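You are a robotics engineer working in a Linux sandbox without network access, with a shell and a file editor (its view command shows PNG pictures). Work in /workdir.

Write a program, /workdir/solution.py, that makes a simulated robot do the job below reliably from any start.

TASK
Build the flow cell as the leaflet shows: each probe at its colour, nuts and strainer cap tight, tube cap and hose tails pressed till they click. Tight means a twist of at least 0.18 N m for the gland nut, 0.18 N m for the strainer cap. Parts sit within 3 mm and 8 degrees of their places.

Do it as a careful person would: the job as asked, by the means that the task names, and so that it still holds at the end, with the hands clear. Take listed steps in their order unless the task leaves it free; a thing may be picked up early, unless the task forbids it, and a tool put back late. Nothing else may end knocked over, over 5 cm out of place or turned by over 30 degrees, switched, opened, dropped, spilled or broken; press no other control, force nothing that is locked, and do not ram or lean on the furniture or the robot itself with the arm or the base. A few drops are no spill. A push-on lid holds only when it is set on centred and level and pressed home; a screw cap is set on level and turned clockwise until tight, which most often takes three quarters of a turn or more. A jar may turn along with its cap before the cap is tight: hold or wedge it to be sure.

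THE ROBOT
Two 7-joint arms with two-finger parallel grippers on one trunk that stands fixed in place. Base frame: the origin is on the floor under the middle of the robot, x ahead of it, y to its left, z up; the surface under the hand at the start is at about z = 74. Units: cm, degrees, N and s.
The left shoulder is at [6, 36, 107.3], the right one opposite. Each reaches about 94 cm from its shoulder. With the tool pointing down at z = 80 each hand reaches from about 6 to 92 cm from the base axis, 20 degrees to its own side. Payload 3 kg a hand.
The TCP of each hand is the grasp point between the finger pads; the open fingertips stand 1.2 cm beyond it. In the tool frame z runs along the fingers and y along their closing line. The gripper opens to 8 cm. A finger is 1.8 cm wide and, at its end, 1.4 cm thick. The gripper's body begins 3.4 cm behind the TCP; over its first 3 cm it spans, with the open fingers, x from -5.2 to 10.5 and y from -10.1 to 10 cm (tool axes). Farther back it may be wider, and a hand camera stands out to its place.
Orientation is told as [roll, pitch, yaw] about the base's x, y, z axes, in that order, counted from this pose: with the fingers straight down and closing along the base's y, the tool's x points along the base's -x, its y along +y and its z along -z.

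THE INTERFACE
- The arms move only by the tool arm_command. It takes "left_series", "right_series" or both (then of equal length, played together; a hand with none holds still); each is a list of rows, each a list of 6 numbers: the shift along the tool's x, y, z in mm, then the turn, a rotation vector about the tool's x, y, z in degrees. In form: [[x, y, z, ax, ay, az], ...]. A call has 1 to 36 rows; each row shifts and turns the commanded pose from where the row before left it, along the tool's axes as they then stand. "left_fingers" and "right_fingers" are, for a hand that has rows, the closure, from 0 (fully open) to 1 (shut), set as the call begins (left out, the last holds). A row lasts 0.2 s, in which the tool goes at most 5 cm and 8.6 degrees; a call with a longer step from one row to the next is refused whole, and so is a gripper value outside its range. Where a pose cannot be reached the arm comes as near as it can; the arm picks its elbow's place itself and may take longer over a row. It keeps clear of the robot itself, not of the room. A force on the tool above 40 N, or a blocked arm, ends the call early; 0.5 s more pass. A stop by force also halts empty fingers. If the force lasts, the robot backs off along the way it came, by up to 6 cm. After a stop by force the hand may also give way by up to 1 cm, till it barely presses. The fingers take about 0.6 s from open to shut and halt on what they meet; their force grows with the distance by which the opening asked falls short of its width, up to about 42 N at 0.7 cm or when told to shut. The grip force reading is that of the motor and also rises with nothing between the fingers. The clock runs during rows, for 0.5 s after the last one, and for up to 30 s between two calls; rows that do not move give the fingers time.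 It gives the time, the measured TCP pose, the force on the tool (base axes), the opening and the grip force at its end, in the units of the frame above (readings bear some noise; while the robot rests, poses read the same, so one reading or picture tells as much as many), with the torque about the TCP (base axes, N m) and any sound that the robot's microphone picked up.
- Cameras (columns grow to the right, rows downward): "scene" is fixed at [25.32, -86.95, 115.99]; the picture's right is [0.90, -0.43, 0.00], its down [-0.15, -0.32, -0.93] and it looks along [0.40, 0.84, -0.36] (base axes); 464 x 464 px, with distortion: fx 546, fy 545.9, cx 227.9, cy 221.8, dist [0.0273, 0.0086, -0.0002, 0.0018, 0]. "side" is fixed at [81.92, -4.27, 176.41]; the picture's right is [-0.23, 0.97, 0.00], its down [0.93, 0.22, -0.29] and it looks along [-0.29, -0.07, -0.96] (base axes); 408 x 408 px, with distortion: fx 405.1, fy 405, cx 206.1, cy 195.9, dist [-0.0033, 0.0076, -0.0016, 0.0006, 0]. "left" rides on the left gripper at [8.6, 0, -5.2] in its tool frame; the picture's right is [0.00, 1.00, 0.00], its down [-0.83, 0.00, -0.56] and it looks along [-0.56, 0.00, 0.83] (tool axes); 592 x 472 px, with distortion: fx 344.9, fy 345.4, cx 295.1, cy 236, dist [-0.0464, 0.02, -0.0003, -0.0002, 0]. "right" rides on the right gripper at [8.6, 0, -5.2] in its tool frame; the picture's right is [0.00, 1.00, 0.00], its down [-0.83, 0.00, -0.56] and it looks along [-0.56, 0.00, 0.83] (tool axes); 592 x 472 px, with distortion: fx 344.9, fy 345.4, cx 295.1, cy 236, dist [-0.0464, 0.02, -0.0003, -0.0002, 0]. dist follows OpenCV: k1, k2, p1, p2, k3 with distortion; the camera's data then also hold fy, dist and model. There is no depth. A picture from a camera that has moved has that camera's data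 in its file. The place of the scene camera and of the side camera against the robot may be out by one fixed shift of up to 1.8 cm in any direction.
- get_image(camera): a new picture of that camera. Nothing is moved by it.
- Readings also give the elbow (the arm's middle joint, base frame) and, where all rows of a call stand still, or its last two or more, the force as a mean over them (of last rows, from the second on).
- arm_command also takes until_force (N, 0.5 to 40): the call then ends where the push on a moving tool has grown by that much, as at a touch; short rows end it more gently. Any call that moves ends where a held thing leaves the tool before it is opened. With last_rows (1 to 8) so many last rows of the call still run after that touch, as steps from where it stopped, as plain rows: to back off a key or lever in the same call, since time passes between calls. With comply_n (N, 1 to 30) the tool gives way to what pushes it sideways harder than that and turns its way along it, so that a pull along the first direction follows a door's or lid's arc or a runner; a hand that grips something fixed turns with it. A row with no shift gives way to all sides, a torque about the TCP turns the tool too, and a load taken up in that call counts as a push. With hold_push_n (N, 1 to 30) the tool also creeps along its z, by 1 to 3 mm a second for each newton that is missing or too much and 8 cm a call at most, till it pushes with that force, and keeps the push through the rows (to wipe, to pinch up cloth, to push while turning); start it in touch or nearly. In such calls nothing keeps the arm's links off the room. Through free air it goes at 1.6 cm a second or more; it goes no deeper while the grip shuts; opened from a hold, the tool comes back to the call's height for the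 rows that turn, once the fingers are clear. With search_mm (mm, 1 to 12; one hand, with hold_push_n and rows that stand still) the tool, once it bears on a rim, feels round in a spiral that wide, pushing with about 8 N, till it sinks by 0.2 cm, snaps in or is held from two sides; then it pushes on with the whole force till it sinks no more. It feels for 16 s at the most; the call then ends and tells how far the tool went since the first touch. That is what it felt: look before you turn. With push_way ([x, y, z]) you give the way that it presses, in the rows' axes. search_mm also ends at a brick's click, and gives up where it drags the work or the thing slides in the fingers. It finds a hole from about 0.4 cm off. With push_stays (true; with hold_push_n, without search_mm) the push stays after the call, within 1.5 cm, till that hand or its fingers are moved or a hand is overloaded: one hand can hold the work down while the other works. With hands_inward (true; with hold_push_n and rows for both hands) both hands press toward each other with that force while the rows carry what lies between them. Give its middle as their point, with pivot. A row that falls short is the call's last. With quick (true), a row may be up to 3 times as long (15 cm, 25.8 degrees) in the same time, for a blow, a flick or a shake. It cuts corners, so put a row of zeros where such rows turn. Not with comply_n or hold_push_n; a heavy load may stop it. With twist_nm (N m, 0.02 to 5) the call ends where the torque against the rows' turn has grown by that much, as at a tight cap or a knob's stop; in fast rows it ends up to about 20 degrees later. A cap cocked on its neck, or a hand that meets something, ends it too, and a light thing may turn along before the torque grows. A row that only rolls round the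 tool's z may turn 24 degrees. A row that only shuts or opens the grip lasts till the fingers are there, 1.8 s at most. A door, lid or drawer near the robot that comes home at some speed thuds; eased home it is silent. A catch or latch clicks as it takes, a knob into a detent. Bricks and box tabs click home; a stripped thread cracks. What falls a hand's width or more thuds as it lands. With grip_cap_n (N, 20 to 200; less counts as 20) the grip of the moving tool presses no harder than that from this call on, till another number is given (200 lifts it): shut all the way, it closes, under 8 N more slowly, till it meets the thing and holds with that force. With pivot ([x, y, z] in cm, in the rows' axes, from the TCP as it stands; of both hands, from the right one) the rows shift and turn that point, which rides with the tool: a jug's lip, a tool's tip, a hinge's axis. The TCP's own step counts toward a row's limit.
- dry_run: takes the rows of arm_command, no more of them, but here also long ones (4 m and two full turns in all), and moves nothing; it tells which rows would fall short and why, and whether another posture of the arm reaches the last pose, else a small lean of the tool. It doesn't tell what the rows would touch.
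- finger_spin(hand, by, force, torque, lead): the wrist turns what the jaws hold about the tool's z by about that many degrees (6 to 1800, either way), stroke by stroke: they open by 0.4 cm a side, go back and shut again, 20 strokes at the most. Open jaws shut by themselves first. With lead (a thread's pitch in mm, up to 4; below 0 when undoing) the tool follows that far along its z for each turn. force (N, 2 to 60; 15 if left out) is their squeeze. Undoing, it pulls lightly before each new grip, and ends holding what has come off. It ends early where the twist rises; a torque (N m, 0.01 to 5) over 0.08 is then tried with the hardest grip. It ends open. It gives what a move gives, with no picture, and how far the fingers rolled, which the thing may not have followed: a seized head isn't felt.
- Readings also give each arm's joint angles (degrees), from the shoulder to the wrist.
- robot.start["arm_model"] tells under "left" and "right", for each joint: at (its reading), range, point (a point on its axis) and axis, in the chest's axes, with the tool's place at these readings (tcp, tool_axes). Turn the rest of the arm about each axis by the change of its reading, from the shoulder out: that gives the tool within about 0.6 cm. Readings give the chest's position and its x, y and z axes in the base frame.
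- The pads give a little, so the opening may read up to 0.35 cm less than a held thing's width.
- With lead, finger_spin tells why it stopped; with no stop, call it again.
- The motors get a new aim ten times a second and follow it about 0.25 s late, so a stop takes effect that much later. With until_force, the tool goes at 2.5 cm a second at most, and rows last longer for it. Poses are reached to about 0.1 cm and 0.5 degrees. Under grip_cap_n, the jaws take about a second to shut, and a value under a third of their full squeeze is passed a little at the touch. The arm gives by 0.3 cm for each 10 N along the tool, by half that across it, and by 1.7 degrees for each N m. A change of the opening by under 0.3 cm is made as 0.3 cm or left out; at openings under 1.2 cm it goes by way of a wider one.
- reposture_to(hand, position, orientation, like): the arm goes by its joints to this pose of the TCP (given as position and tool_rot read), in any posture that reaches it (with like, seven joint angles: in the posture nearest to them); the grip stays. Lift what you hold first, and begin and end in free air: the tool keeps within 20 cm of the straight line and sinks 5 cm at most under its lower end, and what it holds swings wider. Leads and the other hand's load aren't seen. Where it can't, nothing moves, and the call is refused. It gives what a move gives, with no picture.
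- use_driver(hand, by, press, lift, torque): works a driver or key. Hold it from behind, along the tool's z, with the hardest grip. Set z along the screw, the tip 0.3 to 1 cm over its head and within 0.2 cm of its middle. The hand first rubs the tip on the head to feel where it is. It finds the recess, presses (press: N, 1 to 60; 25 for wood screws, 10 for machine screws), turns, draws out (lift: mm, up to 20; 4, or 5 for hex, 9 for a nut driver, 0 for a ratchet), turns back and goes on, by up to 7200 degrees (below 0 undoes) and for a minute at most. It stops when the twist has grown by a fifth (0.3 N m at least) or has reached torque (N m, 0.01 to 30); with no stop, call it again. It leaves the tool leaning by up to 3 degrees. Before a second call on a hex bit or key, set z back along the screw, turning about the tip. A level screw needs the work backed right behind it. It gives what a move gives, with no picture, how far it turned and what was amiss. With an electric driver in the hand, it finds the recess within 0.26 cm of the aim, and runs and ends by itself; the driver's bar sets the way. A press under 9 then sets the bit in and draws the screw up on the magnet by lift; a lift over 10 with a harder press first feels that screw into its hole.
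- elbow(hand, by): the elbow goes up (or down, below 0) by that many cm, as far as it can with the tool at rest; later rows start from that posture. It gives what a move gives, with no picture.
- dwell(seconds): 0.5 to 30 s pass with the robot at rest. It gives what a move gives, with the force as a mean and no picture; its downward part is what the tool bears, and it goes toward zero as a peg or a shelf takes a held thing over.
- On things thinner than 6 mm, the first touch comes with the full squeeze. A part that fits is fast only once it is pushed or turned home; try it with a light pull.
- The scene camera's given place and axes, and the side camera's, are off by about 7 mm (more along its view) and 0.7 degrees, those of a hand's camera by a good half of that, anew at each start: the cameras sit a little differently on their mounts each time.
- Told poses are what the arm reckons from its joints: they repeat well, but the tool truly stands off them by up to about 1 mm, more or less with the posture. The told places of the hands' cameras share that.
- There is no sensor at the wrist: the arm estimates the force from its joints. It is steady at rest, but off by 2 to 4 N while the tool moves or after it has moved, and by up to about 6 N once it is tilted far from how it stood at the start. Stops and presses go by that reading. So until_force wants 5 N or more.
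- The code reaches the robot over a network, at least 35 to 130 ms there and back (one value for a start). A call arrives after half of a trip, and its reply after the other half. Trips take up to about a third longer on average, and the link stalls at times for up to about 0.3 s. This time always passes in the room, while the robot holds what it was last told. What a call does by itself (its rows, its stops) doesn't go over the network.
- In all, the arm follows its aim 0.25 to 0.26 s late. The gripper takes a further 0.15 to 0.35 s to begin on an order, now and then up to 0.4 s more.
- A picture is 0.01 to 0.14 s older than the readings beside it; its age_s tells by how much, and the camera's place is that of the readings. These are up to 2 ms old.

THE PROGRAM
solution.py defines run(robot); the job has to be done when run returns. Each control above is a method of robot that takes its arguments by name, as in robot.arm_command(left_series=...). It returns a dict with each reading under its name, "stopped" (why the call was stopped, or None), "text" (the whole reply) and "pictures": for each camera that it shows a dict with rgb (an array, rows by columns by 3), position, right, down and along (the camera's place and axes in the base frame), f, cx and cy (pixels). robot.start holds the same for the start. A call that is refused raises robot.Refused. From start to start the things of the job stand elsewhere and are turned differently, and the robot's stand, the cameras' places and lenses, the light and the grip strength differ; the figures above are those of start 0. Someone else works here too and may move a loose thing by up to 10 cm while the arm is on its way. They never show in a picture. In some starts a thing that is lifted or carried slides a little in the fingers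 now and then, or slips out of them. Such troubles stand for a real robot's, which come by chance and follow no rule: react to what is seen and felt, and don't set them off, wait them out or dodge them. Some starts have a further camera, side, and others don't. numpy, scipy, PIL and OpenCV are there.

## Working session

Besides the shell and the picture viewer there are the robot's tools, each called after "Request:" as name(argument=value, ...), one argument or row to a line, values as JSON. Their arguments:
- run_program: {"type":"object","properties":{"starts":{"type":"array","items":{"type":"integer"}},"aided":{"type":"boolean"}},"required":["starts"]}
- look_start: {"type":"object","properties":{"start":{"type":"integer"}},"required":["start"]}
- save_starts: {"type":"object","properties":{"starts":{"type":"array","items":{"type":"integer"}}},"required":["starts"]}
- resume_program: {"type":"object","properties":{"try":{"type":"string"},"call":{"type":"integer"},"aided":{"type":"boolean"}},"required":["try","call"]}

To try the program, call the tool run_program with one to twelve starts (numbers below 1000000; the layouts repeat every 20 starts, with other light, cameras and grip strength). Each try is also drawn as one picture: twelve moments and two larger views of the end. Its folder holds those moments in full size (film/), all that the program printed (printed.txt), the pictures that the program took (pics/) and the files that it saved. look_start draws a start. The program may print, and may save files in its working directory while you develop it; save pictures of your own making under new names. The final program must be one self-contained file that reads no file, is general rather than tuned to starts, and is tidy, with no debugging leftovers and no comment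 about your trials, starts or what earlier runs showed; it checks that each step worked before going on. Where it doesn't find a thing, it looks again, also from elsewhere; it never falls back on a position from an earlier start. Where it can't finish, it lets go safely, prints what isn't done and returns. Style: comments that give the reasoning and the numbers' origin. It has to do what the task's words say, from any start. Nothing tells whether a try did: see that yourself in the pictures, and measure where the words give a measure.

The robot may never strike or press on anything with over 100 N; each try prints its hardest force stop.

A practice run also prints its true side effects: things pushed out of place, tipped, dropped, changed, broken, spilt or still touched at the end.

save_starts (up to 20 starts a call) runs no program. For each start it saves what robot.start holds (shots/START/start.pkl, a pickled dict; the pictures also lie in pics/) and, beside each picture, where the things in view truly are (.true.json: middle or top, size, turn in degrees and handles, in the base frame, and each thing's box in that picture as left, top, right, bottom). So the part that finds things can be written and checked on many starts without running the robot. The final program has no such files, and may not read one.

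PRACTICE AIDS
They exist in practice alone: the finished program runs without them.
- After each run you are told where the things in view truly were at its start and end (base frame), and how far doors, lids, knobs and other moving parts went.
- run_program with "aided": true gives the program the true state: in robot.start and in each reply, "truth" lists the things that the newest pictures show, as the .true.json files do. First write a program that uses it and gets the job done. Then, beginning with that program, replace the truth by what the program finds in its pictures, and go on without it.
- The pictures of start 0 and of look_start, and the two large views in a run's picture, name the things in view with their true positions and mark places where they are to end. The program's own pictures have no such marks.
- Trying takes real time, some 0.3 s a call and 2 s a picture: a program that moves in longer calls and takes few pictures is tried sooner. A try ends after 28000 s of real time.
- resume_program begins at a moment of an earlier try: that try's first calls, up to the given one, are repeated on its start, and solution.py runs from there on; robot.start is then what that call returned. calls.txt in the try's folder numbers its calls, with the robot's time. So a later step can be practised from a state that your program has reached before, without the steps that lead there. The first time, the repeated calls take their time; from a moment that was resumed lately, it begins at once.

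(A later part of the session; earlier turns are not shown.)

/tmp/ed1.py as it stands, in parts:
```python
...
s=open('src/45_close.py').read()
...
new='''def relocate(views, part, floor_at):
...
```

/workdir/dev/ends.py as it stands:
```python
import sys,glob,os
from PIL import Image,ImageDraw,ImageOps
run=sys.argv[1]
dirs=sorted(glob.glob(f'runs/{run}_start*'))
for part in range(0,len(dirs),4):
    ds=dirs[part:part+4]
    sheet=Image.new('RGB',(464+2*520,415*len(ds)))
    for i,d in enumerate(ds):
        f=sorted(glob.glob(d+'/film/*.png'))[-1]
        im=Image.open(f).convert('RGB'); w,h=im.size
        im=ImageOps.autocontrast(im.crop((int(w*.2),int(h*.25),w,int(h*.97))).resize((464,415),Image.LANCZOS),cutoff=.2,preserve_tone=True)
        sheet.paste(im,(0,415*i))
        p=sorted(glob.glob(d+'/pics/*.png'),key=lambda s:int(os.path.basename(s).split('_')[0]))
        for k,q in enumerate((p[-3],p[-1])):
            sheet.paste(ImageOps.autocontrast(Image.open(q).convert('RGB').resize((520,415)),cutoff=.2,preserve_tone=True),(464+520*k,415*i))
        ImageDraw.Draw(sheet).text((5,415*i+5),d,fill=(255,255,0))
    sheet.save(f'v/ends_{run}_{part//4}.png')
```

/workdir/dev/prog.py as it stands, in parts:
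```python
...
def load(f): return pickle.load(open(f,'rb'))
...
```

Request:
run_program(
  starts=[277,280,281,283,284,286,287,290],
  aided=false,
)

```text
start 277: the program ran to its end; ended at 1265 s after 747 calls; force stops 0; side effects: none; picture: runs/024_start277/film.png
truly, at the start (base frame, cm): flow cell block middle [58.4, -0.5, 76.9], turned 3.0 degrees; probe seal middle [50.3, 33.2, 74.8], turned 136.0 degrees; acidity probe middle [67.9, 21.4, 78.9], turned -92.0 degrees; probe seal middle [56.7, 36.5, 74.8], turned -44.0 degrees; oxygen probe middle [67.7, 14.4, 78.9], turned -92.0 degrees; probe seal middle [53.4, 19.1, 75.3], turned -80.0 degrees; conductivity probe middle [68.2, 28.4, 78.9], turned -92.0 degrees; strainer screen middle [50.2, -23.5, 76.7], turned 136.0 degrees; sight tube middle [68.9, -38.3, 79.3], turned -91.0 degrees; meter float middle [66.5, -46.0, 75.4], turned -135.0 degrees; gland nut middle [58.2, 30.0, 75.8], turned -46.0 degrees; gland nut middle [59.7, 22.9, 75.8], turned -33.0 degrees; gland nut middle [57.1, 12.8, 75.8], turned 109.0 degrees; strainer cap middle [64.0, -32.4, 76.1], turned -61.0 degrees; tube cap middle [60.3, -47.6, 75.2], turned 82.0 degrees; hose tail middle [56.7, -27.9, 75.4], turned -83.0 degrees
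truly, at the end (base frame, cm): flow cell block middle [58.4, -0.5, 76.9], turned 3.0 degrees; acidity probe middle [52.3, 0.2, 80.9], turned -121.0 degrees; probe seal middle [58.3, 0.4, 79.9], turned -37.0 degrees; oxygen probe middle [58.4, 0.4, 80.9], turned 87.0 degrees; probe seal middle [52.3, 0.2, 79.9], turned -105.0 degrees; conductivity probe middle [64.3, 0.8, 80.9], turned -102.0 degrees; sight tube middle [70.3, 1.1, 80.6], turned -29.0 degrees; meter float middle [70.3, 1.0, 79.3], turned -59.0 degrees; gland nut middle [52.3, 0.2, 80.2], turned -97.0 degrees; gland nut middle [58.3, 0.5, 80.2], turned -77.0 degrees; gland nut middle [64.3, 0.8, 80.2], turned 110.0 degrees; strainer cap middle [46.3, -0.1, 80.0], turned 107.0 degrees; tube cap middle [70.3, 1.1, 85.2], turned 52.0 degrees; hose tail middle [46.6, -5.1, 78.2], turned -88.0 degrees; hose tail middle [70.5, -4.0, 78.2], turned 136.0 degrees; cell fittings tray middle [62.3, -38.1, 75.0], turned -91.0 degrees
At the yellow probe at probe port 2: the yellow probe slipped out of the left hand
At the nut at probe port 1: the nut slipped out of the left hand
At the strainer cap at the strainer port: the strainer cap slipped out of the right hand
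At the sight tube at the sight port: the sight tube slipped out of the right hand
At the hose tail at the out port: the hands met too early
The flow cell is built.

start 280: the program ran to its end; ended at 917 s after 587 calls; force stops 0; side effects: none; picture: runs/024_start280/film.png
truly, at the start (base frame, cm): flow cell block middle [61.1, -15.4, 76.9], turned -176.0 degrees; probe seal middle [73.4, 14.3, 74.8], turned -16.0 degrees; acidity probe middle [68.1, 23.0, 78.9], turned -90.0 degrees; probe seal middle [73.3, 20.2, 74.8], turned -6.0 degrees; oxygen probe middle [68.1, 16.0, 78.9], turned -90.0 degrees; probe seal middle [50.1, 14.3, 74.8], turned -169.0 degrees; conductivity probe middle [68.1, 30.0, 78.9], turned -90.0 degrees; strainer screen middle [56.8, -46.7, 77.2], turned -89.0 degrees; sight tube middle [70.0, -39.7, 79.3], turned -100.0 degrees; meter float middle [62.7, -41.8, 75.4], turned 70.0 degrees; gland nut middle [53.4, 24.8, 75.8], turned -176.0 degrees; gland nut middle [61.5, 23.0, 75.8], turned -90.0 degrees; gland nut middle [61.5, 16.0, 75.8], turned -90.0 degrees; strainer cap middle [64.4, -34.1, 76.1], turned -100.0 degrees; tube cap middle [66.7, -47.7, 75.2], turned 179.0 degrees; hose tail middle [57.5, -27.5, 75.4], turned -160.0 degrees
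truly, at the end (base frame, cm): flow cell block middle [61.1, -15.4, 76.9], turned -176.0 degrees; probe seal middle [55.2, -16.9, 79.9], turned -83.0 degrees; acidity probe middle [67.2, -16.1, 80.9], turned -119.0 degrees; probe seal middle [61.2, -16.5, 79.9], turned -68.0 degrees; oxygen probe middle [61.2, -16.4, 80.9], turned -114.0 degrees; probe seal middle [67.1, -16.0, 79.9], turned 171.0 degrees; conductivity probe middle [55.2, -16.9, 80.9], turned -128.0 degrees; strainer screen middle [73.2, -15.6, 78.5], turned -67.0 degrees; sight tube middle [49.2, -17.3, 80.6], turned -75.0 degrees; meter float middle [49.1, -17.3, 79.3], turned 118.0 degrees; gland nut middle [61.1, -16.4, 80.2], turned 156.0 degrees; gland nut middle [55.2, -16.9, 80.2], turned -126.0 degrees; gland nut middle [67.1, -16.0, 80.2], turned -112.0 degrees; strainer cap middle [73.1, -15.6, 80.0], turned -88.0 degrees; tube cap middle [49.2, -17.3, 85.2], turned 174.0 degrees; hose tail middle [72.8, -10.6, 78.2], turned -42.0 degrees
The flow cell is built.

start 281: the program ran to its end; ended at 917 s after 588 calls; force stops 0; side effects: none; picture: runs/024_start281/film.png
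truly, at the start (base frame, cm): flow cell block middle [65.9, 3.2, 76.9], turned 79.0 degrees; probe seal middle [49.2, 45.9, 74.8], turned 51.0 degrees; acidity probe middle [69.0, 33.1, 78.9], turned -87.0 degrees; probe seal middle [53.3, 37.7, 75.3], turned -150.0 degrees; oxygen probe middle [69.4, 26.1, 78.9], turned -87.0 degrees; probe seal middle [56.2, 25.4, 75.3], turned -87.0 degrees; conductivity probe middle [68.6, 40.1, 78.9], turned -87.0 degrees; strainer screen middle [72.1, -31.5, 77.2], turned 103.0 degrees; sight tube middle [70.5, -26.6, 79.3], turned -86.0 degrees; meter float middle [62.4, -35.7, 75.4], turned -177.0 degrees; gland nut middle [59.0, 41.5, 75.8], turned 98.0 degrees; gland nut middle [62.4, 32.7, 75.8], turned -87.0 degrees; gland nut middle [61.0, 25.0, 75.8], turned 78.0 degrees; strainer cap middle [60.7, -19.5, 76.1], turned 167.0 degrees; tube cap middle [60.1, -27.5, 75.2], turned -174.0 degrees; hose tail middle [55.3, -16.8, 75.5], turned -133.0 degrees
truly, at the end (base frame, cm): flow cell block middle [65.8, 3.2, 76.9], turned 79.0 degrees; probe seal middle [66.0, 9.3, 79.9], turned 31.0 degrees; acidity probe middle [63.7, -2.5, 80.9], turned -126.0 degrees; probe seal middle [63.8, -2.5, 79.9], turned 165.0 degrees; oxygen probe middle [64.9, 3.4, 80.9], turned -102.0 degrees; probe seal middle [64.9, 3.4, 79.9], turned -98.0 degrees; conductivity probe middle [66.0, 9.3, 80.9], turned -118.0 degrees; strainer screen middle [62.6, -8.4, 78.5], turned -166.0 degrees; sight tube middle [67.2, 15.2, 80.6], turned -62.0 degrees; meter float middle [67.1, 15.3, 79.3], turned 169.0 degrees; gland nut middle [63.7, -2.5, 80.2], turned 32.0 degrees; gland nut middle [66.0, 9.3, 80.2], turned -153.0 degrees; gland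 nut middle [64.9, 3.4, 80.2], turned 45.0 degrees; strainer cap middle [62.6, -8.4, 80.0], turned 174.0 degrees; tube cap middle [67.2, 15.2, 85.2], turned 178.0 degrees; hose tail middle [72.0, 14.2, 78.2], turned -122.0 degrees
At the tube cap at the sight port: the fingers shut to 0.0 cm, but the tube cap is 2.7 wide
The flow cell is built.

start 283: the program ran to its end; ended at 883 s after 557 calls; force stops 0; side effects: none; picture: runs/024_start283/film.png
truly, at the start (base frame, cm): flow cell block middle [70.0, -6.0, 76.9], turned -89.0 degrees; probe seal middle [68.7, 22.4, 75.3], turned -117.0 degrees; acidity probe middle [73.1, 23.0, 78.9], turned -90.0 degrees; probe seal middle [57.4, 36.2, 74.8], turned 26.0 degrees; oxygen probe middle [73.1, 16.0, 78.9], turned -90.0 degrees; probe seal middle [72.8, 36.4, 74.8], turned 141.0 degrees; conductivity probe middle [73.1, 30.0, 78.9], turned -90.0 degrees; strainer screen middle [74.7, -43.6, 77.2], turned -13.0 degrees; sight tube middle [75.0, -36.6, 79.3], turned -88.0 degrees; meter float middle [65.3, -30.9, 75.4], turned 23.0 degrees; gland nut middle [67.9, 31.4, 75.8], turned 73.0 degrees; gland nut middle [62.3, 25.2, 75.8], turned -18.0 degrees; gland nut middle [67.2, 14.5, 75.8], turned 144.0 degrees; strainer cap middle [71.7, -30.5, 76.1], turned 145.0 degrees; tube cap middle [68.6, -40.3, 75.2], turned -88.0 degrees; hose tail middle [61.4, -27.1, 75.4], turned 177.0 degrees
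truly, at the end (base frame, cm): flow cell block middle [69.9, -6.0, 76.9], turned -89.0 degrees; probe seal middle [71.1, -12.0, 79.9], turned -179.0 degrees; acidity probe middle [70.8, 0.0, 80.9], turned -105.0 degrees; probe seal middle [70.8, 0.0, 79.9], turned 70.0 degrees; oxygen probe middle [70.9, -6.0, 80.9], turned -112.0 degrees; probe seal middle [70.9, -6.0, 79.9], turned 179.0 degrees; conductivity probe middle [71.1, -12.1, 80.9], turned -112.0 degrees; strainer screen middle [70.6, 6.0, 78.5], turned 2.0 degrees; sight tube middle [71.2, -18.0, 80.6], turned -81.0 degrees; meter float middle [71.2, -18.1, 79.3], turned 46.0 degrees; gland nut middle [71.1, -12.0, 80.2], turned 55.0 degrees; gland nut middle [70.8, 0.0, 80.2], turned -51.0 degrees; gland nut middle [70.9, -6.0, 80.2], turned 123.0 degrees; strainer cap middle [70.6, 6.0, 80.0], turned 110.0 degrees; tube cap middle [71.2, -18.0, 85.2], turned -43.0 degrees; hose tail middle [66.2, -18.1, 78.2], turned -15.0 degrees
The flow cell is built.

start 284: the program ran to its end; ended at 1082 s after 654 calls; force stops 0; side effects: none; picture: runs/024_start284/film.png
truly, at the start (base frame, cm): flow cell block middle [66.2, -6.0, 76.9], turned -89.0 degrees; probe seal middle [54.7, 10.1, 74.8], turned 148.0 degrees; acidity probe middle [73.1, 23.0, 78.9], turned -90.0 degrees; probe seal middle [75.0, 8.3, 74.8], turned 171.0 degrees; oxygen probe middle [73.1, 16.0, 78.9], turned -90.0 degrees; probe seal middle [74.0, 26.3, 75.3], turned -172.0 degrees; conductivity probe middle [73.1, 30.0, 78.9], turned -90.0 degrees; strainer screen middle [60.4, -47.0, 77.2], turned -140.0 degrees; sight tube middle [70.8, -38.7, 79.3], turned -95.0 degrees; meter float middle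 [57.6, -32.3, 75.4], turned -163.0 degrees; gland nut middle [66.5, 30.0, 75.8], turned -90.0 degrees; gland nut middle [66.5, 23.0, 75.8], turned -90.0 degrees; gland nut middle [65.2, 13.2, 75.8], turned -113.0 degrees; strainer cap middle [62.3, -31.3, 76.1], turned -177.0 degrees; tube cap middle [66.0, -39.0, 75.2], turned -82.0 degrees; hose tail middle [56.7, -23.9, 74.9], turned 176.0 degrees
truly, at the end (base frame, cm): flow cell block middle [66.2, -6.0, 76.9], turned -89.0 degrees; probe seal middle [67.1, 0.0, 79.9], turned 98.0 degrees; acidity probe middle [67.1, 0.1, 80.9], turned -129.0 degrees; probe seal middle [67.3, -12.0, 79.9], turned 92.0 degrees; oxygen probe middle [67.2, -6.0, 80.9], turned -135.0 degrees; probe seal middle [67.2, -5.9, 79.9], turned 171.0 degrees; conductivity probe middle [67.3, -12.0, 80.9], turned -129.0 degrees; strainer screen middle [67.0, 6.0, 78.5], turned -86.0 degrees; sight tube middle [67.4, -17.9, 80.6], turned -77.0 degrees; meter float middle [67.4, -18.0, 79.3], turned 162.0 degrees; gland nut middle [67.2, -5.9, 80.2], turned -151.0 degrees; gland nut middle [67.1, 0.1, 80.2], turned -126.0 degrees; gland nut middle [67.3, -11.9, 80.2], turned -138.0 degrees; strainer cap middle [67.0, 6.1, 80.0], turned -151.0 degrees; tube cap middle [67.4, -17.9, 85.2], turned -66.0 degrees; hose tail middle [62.0, 6.0, 78.2], turned -90.0 degrees
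At the seal at probe port 2: the blue probe slid in the left hand
At the nut at probe port 2: the nut slipped out of the left hand
The flow cell is built.

start 286: the program ran to its end; ended at 915 s after 597 calls; force stops 0; side effects: none; picture: runs/024_start286/film.png
truly, at the start (base frame, cm): flow cell block middle [70.4, 3.0, 76.9], turned -90.0 degrees; probe seal middle [61.7, 23.7, 75.3], turned 124.0 degrees; acidity probe middle [73.1, 33.0, 78.9], turned -90.0 degrees; probe seal middle [59.5, 46.4, 74.8], turned 20.0 degrees; oxygen probe middle [73.1, 26.0, 78.9], turned -90.0 degrees; probe seal middle [61.9, 19.5, 74.8], turned -88.0 degrees; conductivity probe middle [73.1, 40.0, 78.9], turned -90.0 degrees; strainer screen middle [57.4, -16.4, 77.2], turned -46.0 degrees; sight tube middle [73.1, -27.0, 79.3], turned -90.0 degrees; meter float middle [73.2, -33.2, 75.4], turned 161.0 degrees; gland nut middle [66.5, 40.0, 75.8], turned -90.0 degrees; gland nut middle [68.8, 33.0, 75.8], turned -94.0 degrees; gland nut middle [66.5, 26.0, 75.8], turned -90.0 degrees; strainer cap middle [70.7, -20.4, 76.1], turned -105.0 degrees; tube cap middle [65.9, -27.0, 75.2], turned 84.0 degrees; hose tail middle [59.9, -20.0, 76.7], turned -90.0 degrees
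truly, at the end (base frame, cm): flow cell block middle [70.3, 3.0, 76.9], turned -90.0 degrees; probe seal middle [71.4, 9.0, 79.9], turned 109.0 degrees; acidity probe middle [71.4, 9.0, 80.9], turned -113.0 degrees; probe seal middle [71.4, -3.0, 79.9], turned 66.0 degrees; oxygen probe middle [71.4, 3.0, 80.9], turned 169.0 degrees; probe seal middle [71.4, 3.0, 79.9], turned -44.0 degrees; conductivity probe middle [71.4, -3.0, 80.9], turned -122.0 degrees; strainer screen middle [71.3, 15.0, 78.5], turned -23.0 degrees; sight tube middle [71.4, -9.0, 80.6], turned -67.0 degrees; meter float middle [71.4, -9.1, 79.3], turned -170.0 degrees; gland nut middle [71.3, 9.0, 80.2], turned -145.0 degrees; gland nut middle [71.4, -3.0, 80.2], turned -141.0 degrees; gland nut middle [71.3, 3.0, 80.2], turned -117.0 degrees; strainer cap middle [71.3, 15.0, 80.0], turned -123.0 degrees; tube cap middle [71.4, -9.0, 85.2], turned 115.0 degrees; hose tail middle [66.3, 15.0, 78.2], turned -131.0 degrees
At the yellow probe at probe port 2: the yellow probe slipped out of the left hand
At the sight tube at the sight port: the sight tube slipped out of the right hand
The flow cell is built.

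start 287: the program ran to its end; ended at 835 s after 526 calls; force stops 0; side effects: none; picture: runs/024_start287/film.png
truly, at the start (base frame, cm): flow cell block middle [59.9, 6.8, 76.9], turned 170.0 degrees; probe seal middle [50.1, 25.6, 75.3], turned 158.0 degrees; acidity probe middle [66.3, 32.4, 78.9], turned -94.0 degrees; probe seal middle [73.3, 39.0, 74.8], turned 41.0 degrees; oxygen probe middle [65.8, 25.4, 78.9], turned -94.0 degrees; probe seal middle [55.6, 34.7, 75.3], turned -36.0 degrees; conductivity probe middle [66.9, 39.4, 78.9], turned -94.0 degrees; strainer screen middle [54.0, -26.4, 77.2], turned 103.0 degrees; sight tube middle [69.8, -24.0, 79.3], turned -94.0 degrees; meter float middle [63.8, -14.0, 75.4], turned -168.0 degrees; gland nut middle [60.3, 39.9, 75.8], turned -94.0 degrees; gland nut middle [59.7, 32.9, 75.8], turned -94.0 degrees; gland nut middle [60.7, 24.6, 75.8], turned 12.0 degrees; strainer cap middle [68.3, -18.7, 76.1], turned -52.0 degrees; tube cap middle [60.8, -26.4, 75.2], turned 179.0 degrees; hose tail middle [49.0, -16.0, 74.9], turned 164.0 degrees
truly, at the end (base frame, cm): flow cell block middle [59.9, 6.8, 76.9], turned 170.0 degrees; probe seal middle [65.6, 4.9, 79.9], turned 141.0 degrees; acidity probe middle [65.6, 4.9, 80.9], turned -119.0 degrees; probe seal middle [53.8, 6.8, 79.9], turned 147.0 degrees; oxygen probe middle [59.7, 5.8, 80.9], turned -107.0 degrees; probe seal middle [59.7, 5.8, 79.9], turned -59.0 degrees; conductivity probe middle [53.8, 6.8, 80.9], turned -123.0 degrees; strainer screen middle [71.6, 3.8, 78.5], turned 133.0 degrees; sight tube middle [47.9, 7.9, 80.6], turned -65.0 degrees; meter float middle [47.9, 7.8, 79.3], turned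 -156.0 degrees; gland nut middle [65.6, 4.8, 80.2], turned -143.0 degrees; gland nut middle [53.8, 6.9, 80.2], turned -138.0 degrees; gland nut middle [59.7, 5.8, 80.2], turned -13.0 degrees; strainer cap middle [71.5, 3.8, 80.0], turned -128.0 degrees; tube cap middle [47.9, 7.9, 85.2], turned -121.0 degrees; hose tail middle [48.7, 12.8, 78.2], turned 156.0 degrees
The flow cell is built.

start 290: the program ran to its end; ended at 913 s after 591 calls; force stops 0; side effects: none; picture: runs/024_start290/film.png
truly, at the start (base frame, cm): flow cell block middle [59.0, 8.5, 76.9], turned 25.0 degrees; probe seal middle [55.1, 42.3, 75.3], turned 11.0 degrees; acidity probe middle [67.9, 36.9, 78.9], turned -90.0 degrees; probe seal middle [52.6, 35.2, 75.3], turned -2.0 degrees; oxygen probe middle [67.8, 29.9, 78.9], turned -90.0 degrees; probe seal middle [55.8, 47.3, 75.3], turned -14.0 degrees; conductivity probe middle [67.9, 43.9, 78.9], turned -90.0 degrees; strainer screen middle [72.2, -28.3, 76.7], turned -65.0 degrees; sight tube middle [65.5, -17.9, 79.3], turned -90.0 degrees; meter float middle [65.5, -23.0, 75.4], turned 76.0 degrees; gland nut middle [63.9, 41.1, 75.8], turned -91.0 degrees; gland nut middle [57.0, 37.8, 75.8], turned -148.0 degrees; gland nut middle [62.8, 28.4, 75.8], turned 89.0 degrees; strainer cap middle [59.3, -9.8, 76.1], turned -48.0 degrees; tube cap middle [56.9, -27.6, 75.2], turned -24.0 degrees; hose tail middle [52.2, -11.0, 76.7], turned -90.0 degrees
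truly, at the end (base frame, cm): flow cell block middle [59.0, 8.5, 76.9], turned 25.0 degrees; probe seal middle [53.1, 6.8, 79.9], turned -23.0 degrees; acidity probe middle [53.1, 6.9, 80.9], turned -113.0 degrees; probe seal middle [58.6, 9.4, 79.9], turned -26.0 degrees; oxygen probe middle [58.6, 9.4, 80.9], turned -114.0 degrees; probe seal middle [64.0, 12.0, 79.9], turned -3.0 degrees; conductivity probe middle [64.0, 12.0, 80.9], turned -123.0 degrees; strainer screen middle [47.6, 4.3, 78.5], turned 28.0 degrees; sight tube middle [69.4, 14.6, 80.6], turned -59.0 degrees; meter float middle [69.4, 14.7, 79.3], turned 61.0 degrees; gland nut middle [53.1, 6.9, 80.2], turned -141.0 degrees; gland nut middle [64.0, 12.0, 80.2], turned 161.0 degrees; gland nut middle [58.5, 9.4, 80.2], turned 42.0 degrees; strainer cap middle [47.7, 4.3, 80.0], turned -24.0 degrees; tube cap middle [69.4, 14.6, 85.2], turned -65.0 degrees; hose tail middle [49.8, -0.2, 78.2], turned -60.0 degrees
At the seal at probe port 3: the fingers shut to 0.0 cm, but the seal is 1.7 wide
At the screen at the strainer port: the screen slipped out of the right hand
At the hose tail at the out port: the hose tail slipped out of the right hand
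The flow cell is built.
```

```bash
cd /workdir; python3 dev/ends.py 024; cat > dev/pl.py <<'E'
import json,glob,os,sys
d=glob.glob(f'runs/{sys.argv[1]}*')[0]+'/pics'
lo,hi=int(sys.argv[2]),int(sys.argv[3])
out=[]
for p in sorted(glob.glob(d+'/*.json'),key=lambda s:int(os.path.basename(s).split('_')[0])):
    n=int(os.path.basename(p).split('_')[0])
    if lo<=n<=hi:
        j=json.load(open(p))
        if 'position' in j: out.append(f"{os.path.basename(p)[:-5]}{[round(x) for x in j['position']]}")
print(' '.join(out))
E
cat > dev/pm.py <<'E'
import sys,glob
from PIL import Image,ImageDraw,ImageOps
# pm.py OUT RUN:n,n,n RUN:n,...
ims=[]
for a in sys.argv[2:]:
    r,ns=a.split(':')
    d=glob.glob(f'runs/{r}*')[0]+'/pics'
    for n in ns.split(','):
        p=[q for q in glob.glob(f'{d}/{int(n):03d}_*.png')][0]
        im=ImageOps.autocontrast(Image.open(p).convert('RGB').resize((444,354)),cutoff=.2,preserve_tone=True)
        ImageDraw.Draw(im).text((4,4),f'{r} {n}',fill=(255,0,255)); ims.append(im)
c=min(4,len(ims)); s=Image.new('RGB',(444*c,354*((len(ims)+c-1)//c)))
for i,im in enumerate(ims): s.paste(im,(444*(i%c),354*(i//c)))
s.save(f'v/{sys.argv[1]}.png')
E
python3 dev/pl.py 024_start277 0 900; echo; python3 dev/pl.py 024_start281 440 560; echo;  python3 dev/pl.py 024_start290 30 140
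```

```text
000_left[39, 21, 106] 000_scene[17, -86, 109] 000_side[45, -32, 215] 000_right[54, -24, 107] 005_left[52, 42, 109] 008_left[62, 43, 106] 012_left[52, 20, 110] 014_left[52, 7, 108] 021_right[52, -42, 110] 024_right[62, -43, 106] 028_right[52, -20, 109] 030_right[52, -7, 108] 034_right[50, 0, 103] 036_right[58, -8, 101] 040_right[53, -6, 97] 045_left[50, 0, 103] 048_left[58, 7, 101] 051_left[53, 5, 97] 055_left[47, 25, 87] 062_left[47, 24, 87] 066_left[48, 8, 90] 068_left[48, 8, 88] 073_left[48, 8, 91] 077_left[55, 45, 86] 084_left[53, 45, 87] 087_left[54, 8, 90] 089_left[54, 8, 88] 092_left[54, 8, 88] 099_left[54, 8, 91] 104_left[44, 36, 88] 110_left[43, 34, 89] 114_left[61, 7, 92] 116_left[61, 7, 89] 120_left[61, 7, 93] 125_left[61, 26, 92] 131_left[61, 26, 92] 136_left[48, 8, 95] 138_left[48, 8, 93] 141_left[48, 8, 93] 144_left[48, 8, 93] 149_left[48, 8, 94] 152_left[62, 21, 92] 159_left[61, 20, 92] 164_left[60, 16, 102] 166_left[50, 10, 102] 169_left[54, 1, 102] 180_right[46, 10, 102] 182_right[50, 1, 102] 184_right[60, 2, 102] 193_right[44, 10, 102] 196_right[48, 1, 102] 198_right[57, 3, 102] 207_right[40, 8, 102] 209_right[46, 0, 102] 212_right[55, 4, 102] 215_right[50, 3, 96] 218_right[51, 8, 89] 225_right[50, 8, 90] 234_right[61, -17, 96] 238_right[66, -25, 85] 244_right[66, -25, 87] 247_right[61, -10, 97] 251_left[61, 16, 102] 260_left[61, 13, 99] 263_left[54, 8, 95] 265_left[54, 8, 93] 268_left[54, 8, 93] 273_left[54, 8, 94] 276_left[61, 33, 92] 282_left[61, 33, 92] 285_left[58, 7, 97] 287_left[58, 7, 95] 292_left[58, 7, 96] 295_left[52, 27, 88] 301_left[52, 27, 87] 307_left[64, 13, 102] 310_left[56, 19, 102] 312_left[48, 11, 102] 315_left[51, 34, 87] 321_left[51, 34, 88] 324_left[48, 8, 96] 326_left[48, 8, 94] 330_left[48, 8, 94] 334_left[48, 8, 92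] 338_left[48, -7, 92] 367_left[46, -5, 93] 371_left[53, 24, 87] 377_left[54, 25, 88] 380_left[54, 8, 96] 382_left[54, 8, 94] 387_left[54, 8, 93] 391_left[56, -7, 92] 419_left[55, -7, 93] 424_left[57, 22, 87] 430_left[56, 22, 88] 433_left[58, 7, 96] 435_left[58, 7, 94] 439_left[58, 7, 92] 443_left[61, -7, 92] 472_left[61, -7, 93] 476_left[48, -15, 90] 482_left[48, -15, 90] 485_left[40, 6, 93] 487_left[40, 6, 90] 491_left[40, 6, 91] 497_right[56, -30, 88] 503_right[55, -31, 88] 508_right[58, -10, 102] 510_right[55, -19, 102] 512_right[63, -24, 102] 516_left[52, -11, 87] 523_left[53, -11, 88] 526_left[61, 5, 90] 529_right[61, -12, 91] 537_right[61, -8, 90] 540_right[40, -6, 92] 542_right[40, -6, 90] 545_right[40, -6, 90] 548_right[40, -6, 90] 553_right[40, -6, 92] 557_right[52, 7, 92] 585_right[54, 4, 92] 589_right[61, -40, 93] 595_right[61, -40, 93] 600_right[62, -16, 102] 602_right[68, -26, 102] 604_right[77, -22, 102] 607_right[74, -19, 96] 610_right[67, -27, 82] 617_right[67, -27, 83] 620_right[61, -9, 95] 624_left[61, 16, 98] 633_left[61, 13, 96] 636_left[64, 7, 95] 638_left[64, 7, 93] 642_left[64, 7, 95] 647_right[58, -48, 87] 654_right[58, -47, 87] 657_right[64, -5, 95] 659_right[64, -5, 93] 662_right[64, -5, 93] 667_right[70, 1, 98] 670_right[58, -56, 86] 676_right[58, -56, 86] 679_right[64, -5, 95] 681_right[64, -5, 92] 684_right[64, -5, 92] 698_right[59, -32, 95] 701_right[66, -27, 87] 707_right[66, -26, 87] 710_right[61, -10, 96] 714_left[61, 15, 100] 722_left[61, 12, 98] 725_left[47, 4, 88] 727_left[47, 4, 86] 743_right[48, -45, 96] 746_right[40, -38, 83] 752_right[40, -39, 84] 755_right[61, -10, 96] 759_left[61, 15, 100] 765_right[61, -10, 96] 767_right[61, -10, 96] 771_left[61, 14, 100] 781_left[61, 12, 98] 784_left[66, 4, 89] 786_left[66, 4, 87]

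457_right[70, -4, 92] 461_right[62, -32, 92] 467_right[61, -30, 92] 472_right[60, 8, 93] 474_right[60, 8, 91] 478_right[60, 8, 93] 481_right[58, -44, 85] 488_right[58, -44, 85] 493_right[60, 8, 93] 495_right[60, 8, 91] 500_right[67, 15, 98] 503_right[52, -32, 85] 511_right[52, -26, 102] 513_right[56, -34, 102] 515_right[66, -33, 102] 518_right[68, -33, 85] 524_right[66, -33, 85] 529_right[60, 8, 93] 531_right[60, 8, 91] 544_right[56, -31, 95] 547_right[65, -27, 84] 553_right[64, -27, 86] 556_right[61, -10, 97] 560_left[61, 14, 101]

031_right[53, -7, 108] 035_right[51, 8, 103] 037_right[59, 1, 101] 041_right[53, 3, 97] 046_left[51, 8, 103] 049_left[59, 16, 101] 052_left[53, 14, 97] 056_left[47, 45, 86] 063_left[47, 45, 87] 065_left[47, 13, 89] 068_left[47, 13, 87] 075_left[47, 13, 91] 080_left[44, 37, 87] 087_left[45, 39, 87] 090_left[52, 16, 89] 092_left[52, 16, 87] 097_left[53, 16, 92] 101_left[47, 47, 87] 109_left[50, 53, 102] 112_left[49, 43, 102] 114_left[58, 40, 102] 117_left[51, 35, 87] 124_left[51, 35, 87] 126_left[58, 18, 89] 128_left[58, 18, 87] 133_left[58, 18, 91] 137_left[59, 39, 92]
```

View /workdir/v/ends_024_0.png

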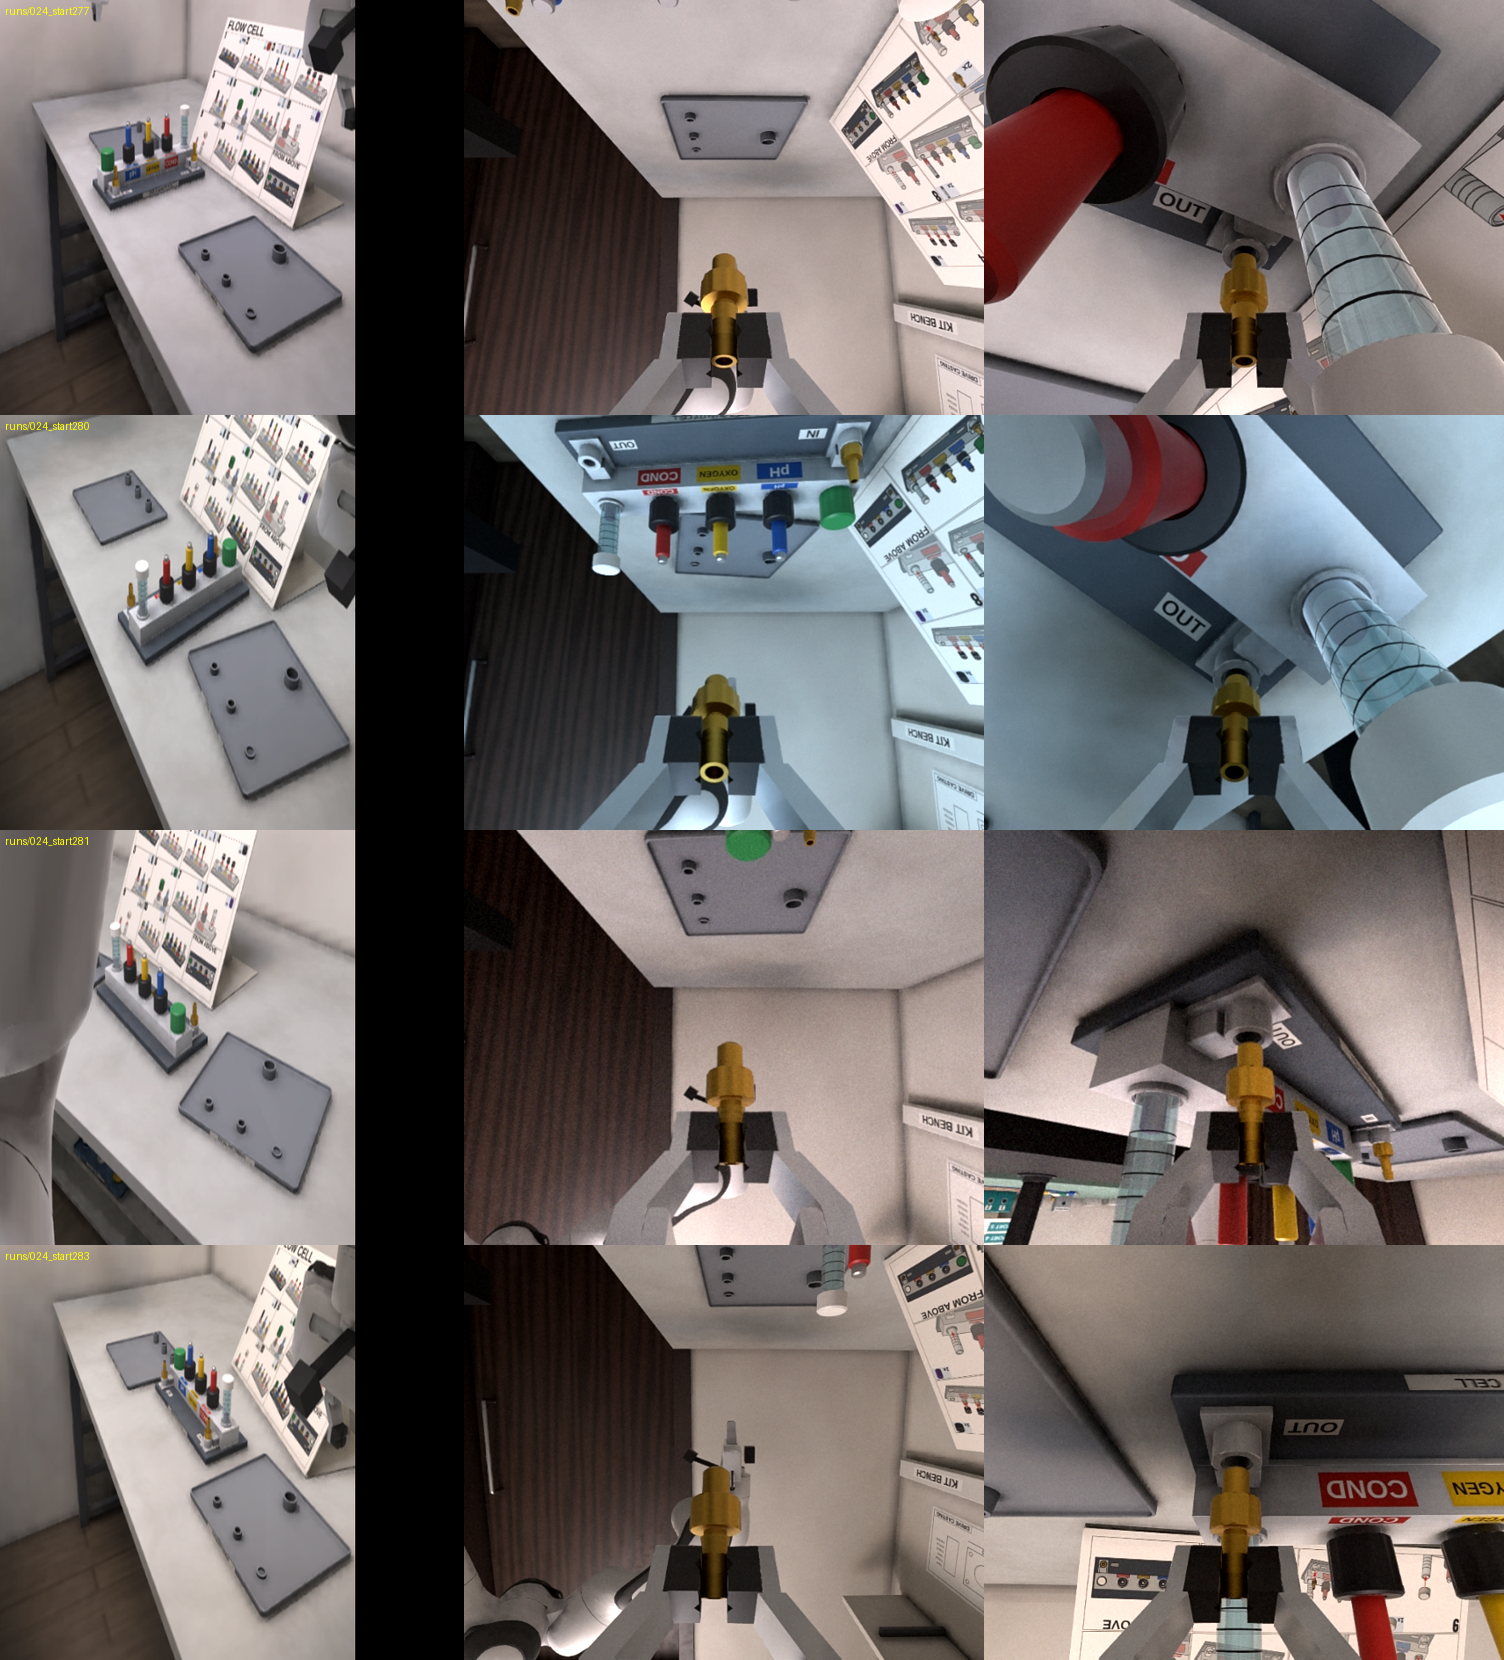

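View /workdir/v/ends_024_1.png

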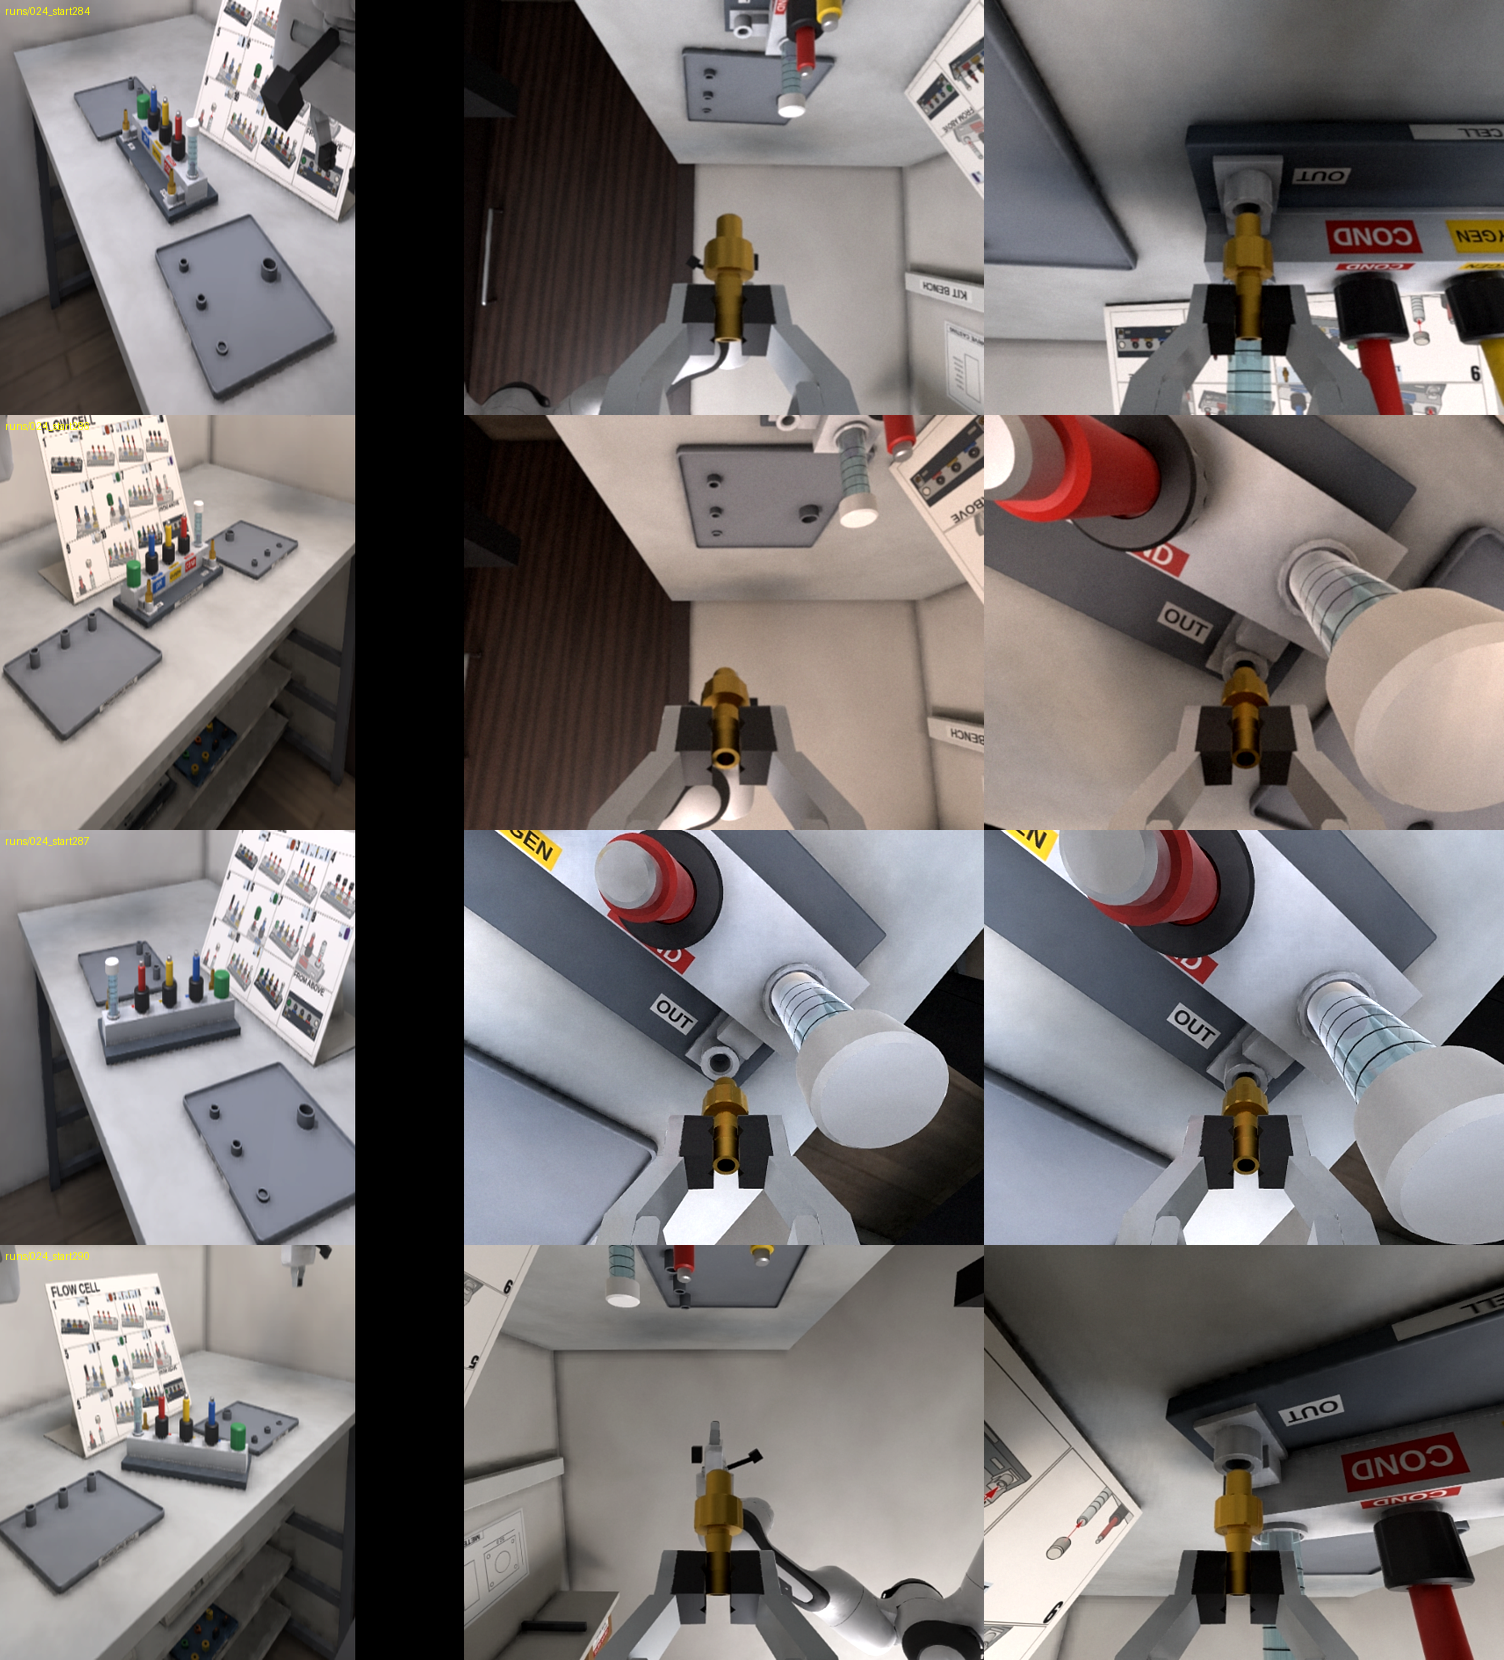

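```bash
cd /workdir; python3 dev/pm.py a 024_start277:120,292,491,540,548,553,755,759,765,767,771,781; python3 dev/pm.py b 023_start274:472,480,482,487 024_start281:503,511,513,518 024_start290:101,109,112,117; grep -n "" runs/024_start277/calls.txt | sed -n 695,730p | tr '\n' ';'
```

```text
695:695 1179.8 s get_image;696:696 1184.8 s arm_command;697:697 1187.0 s arm_command;698:698 1188.2 s arm_command;699:699 1189.7 s arm_command;700:700 1190.7 s arm_command;701:701 1190.8 s get_image;702:702 1192.1 s arm_command;703:703 1197.0 s arm_command;704:704 1197.1 s get_image;705:705 1198.2 s arm_command;706:706 1202.1 s arm_command;707:707 1204.7 s arm_command;708:708 1204.8 s get_image;709:709 1207.3 s arm_command;710:710 1208.9 s arm_command;711:711 1212.3 s arm_command;712:712 1213.1 s arm_command;713:713 1214.1 s arm_command;714:714 1214.2 s get_image;715:715 1215.8 s arm_command;716:716 1215.9 s get_image;717:717 1217.1 s arm_command;718:718 1220.4 s arm_command;719:719 1222.2 s arm_command;720:720 1222.3 s get_image;721:721 1224.7 s arm_command;722:722 1225.9 s arm_command;723:723 1227.1 s arm_command;724:724 1228.8 s arm_command;725:725 1232.0 s arm_command;726:726 1232.8 s arm_command;727:727 1235.1 s reposture_to;728:728 1236.1 s arm_command;729:729 1236.2 s get_image;730:730 1238.6 s arm_command;
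```

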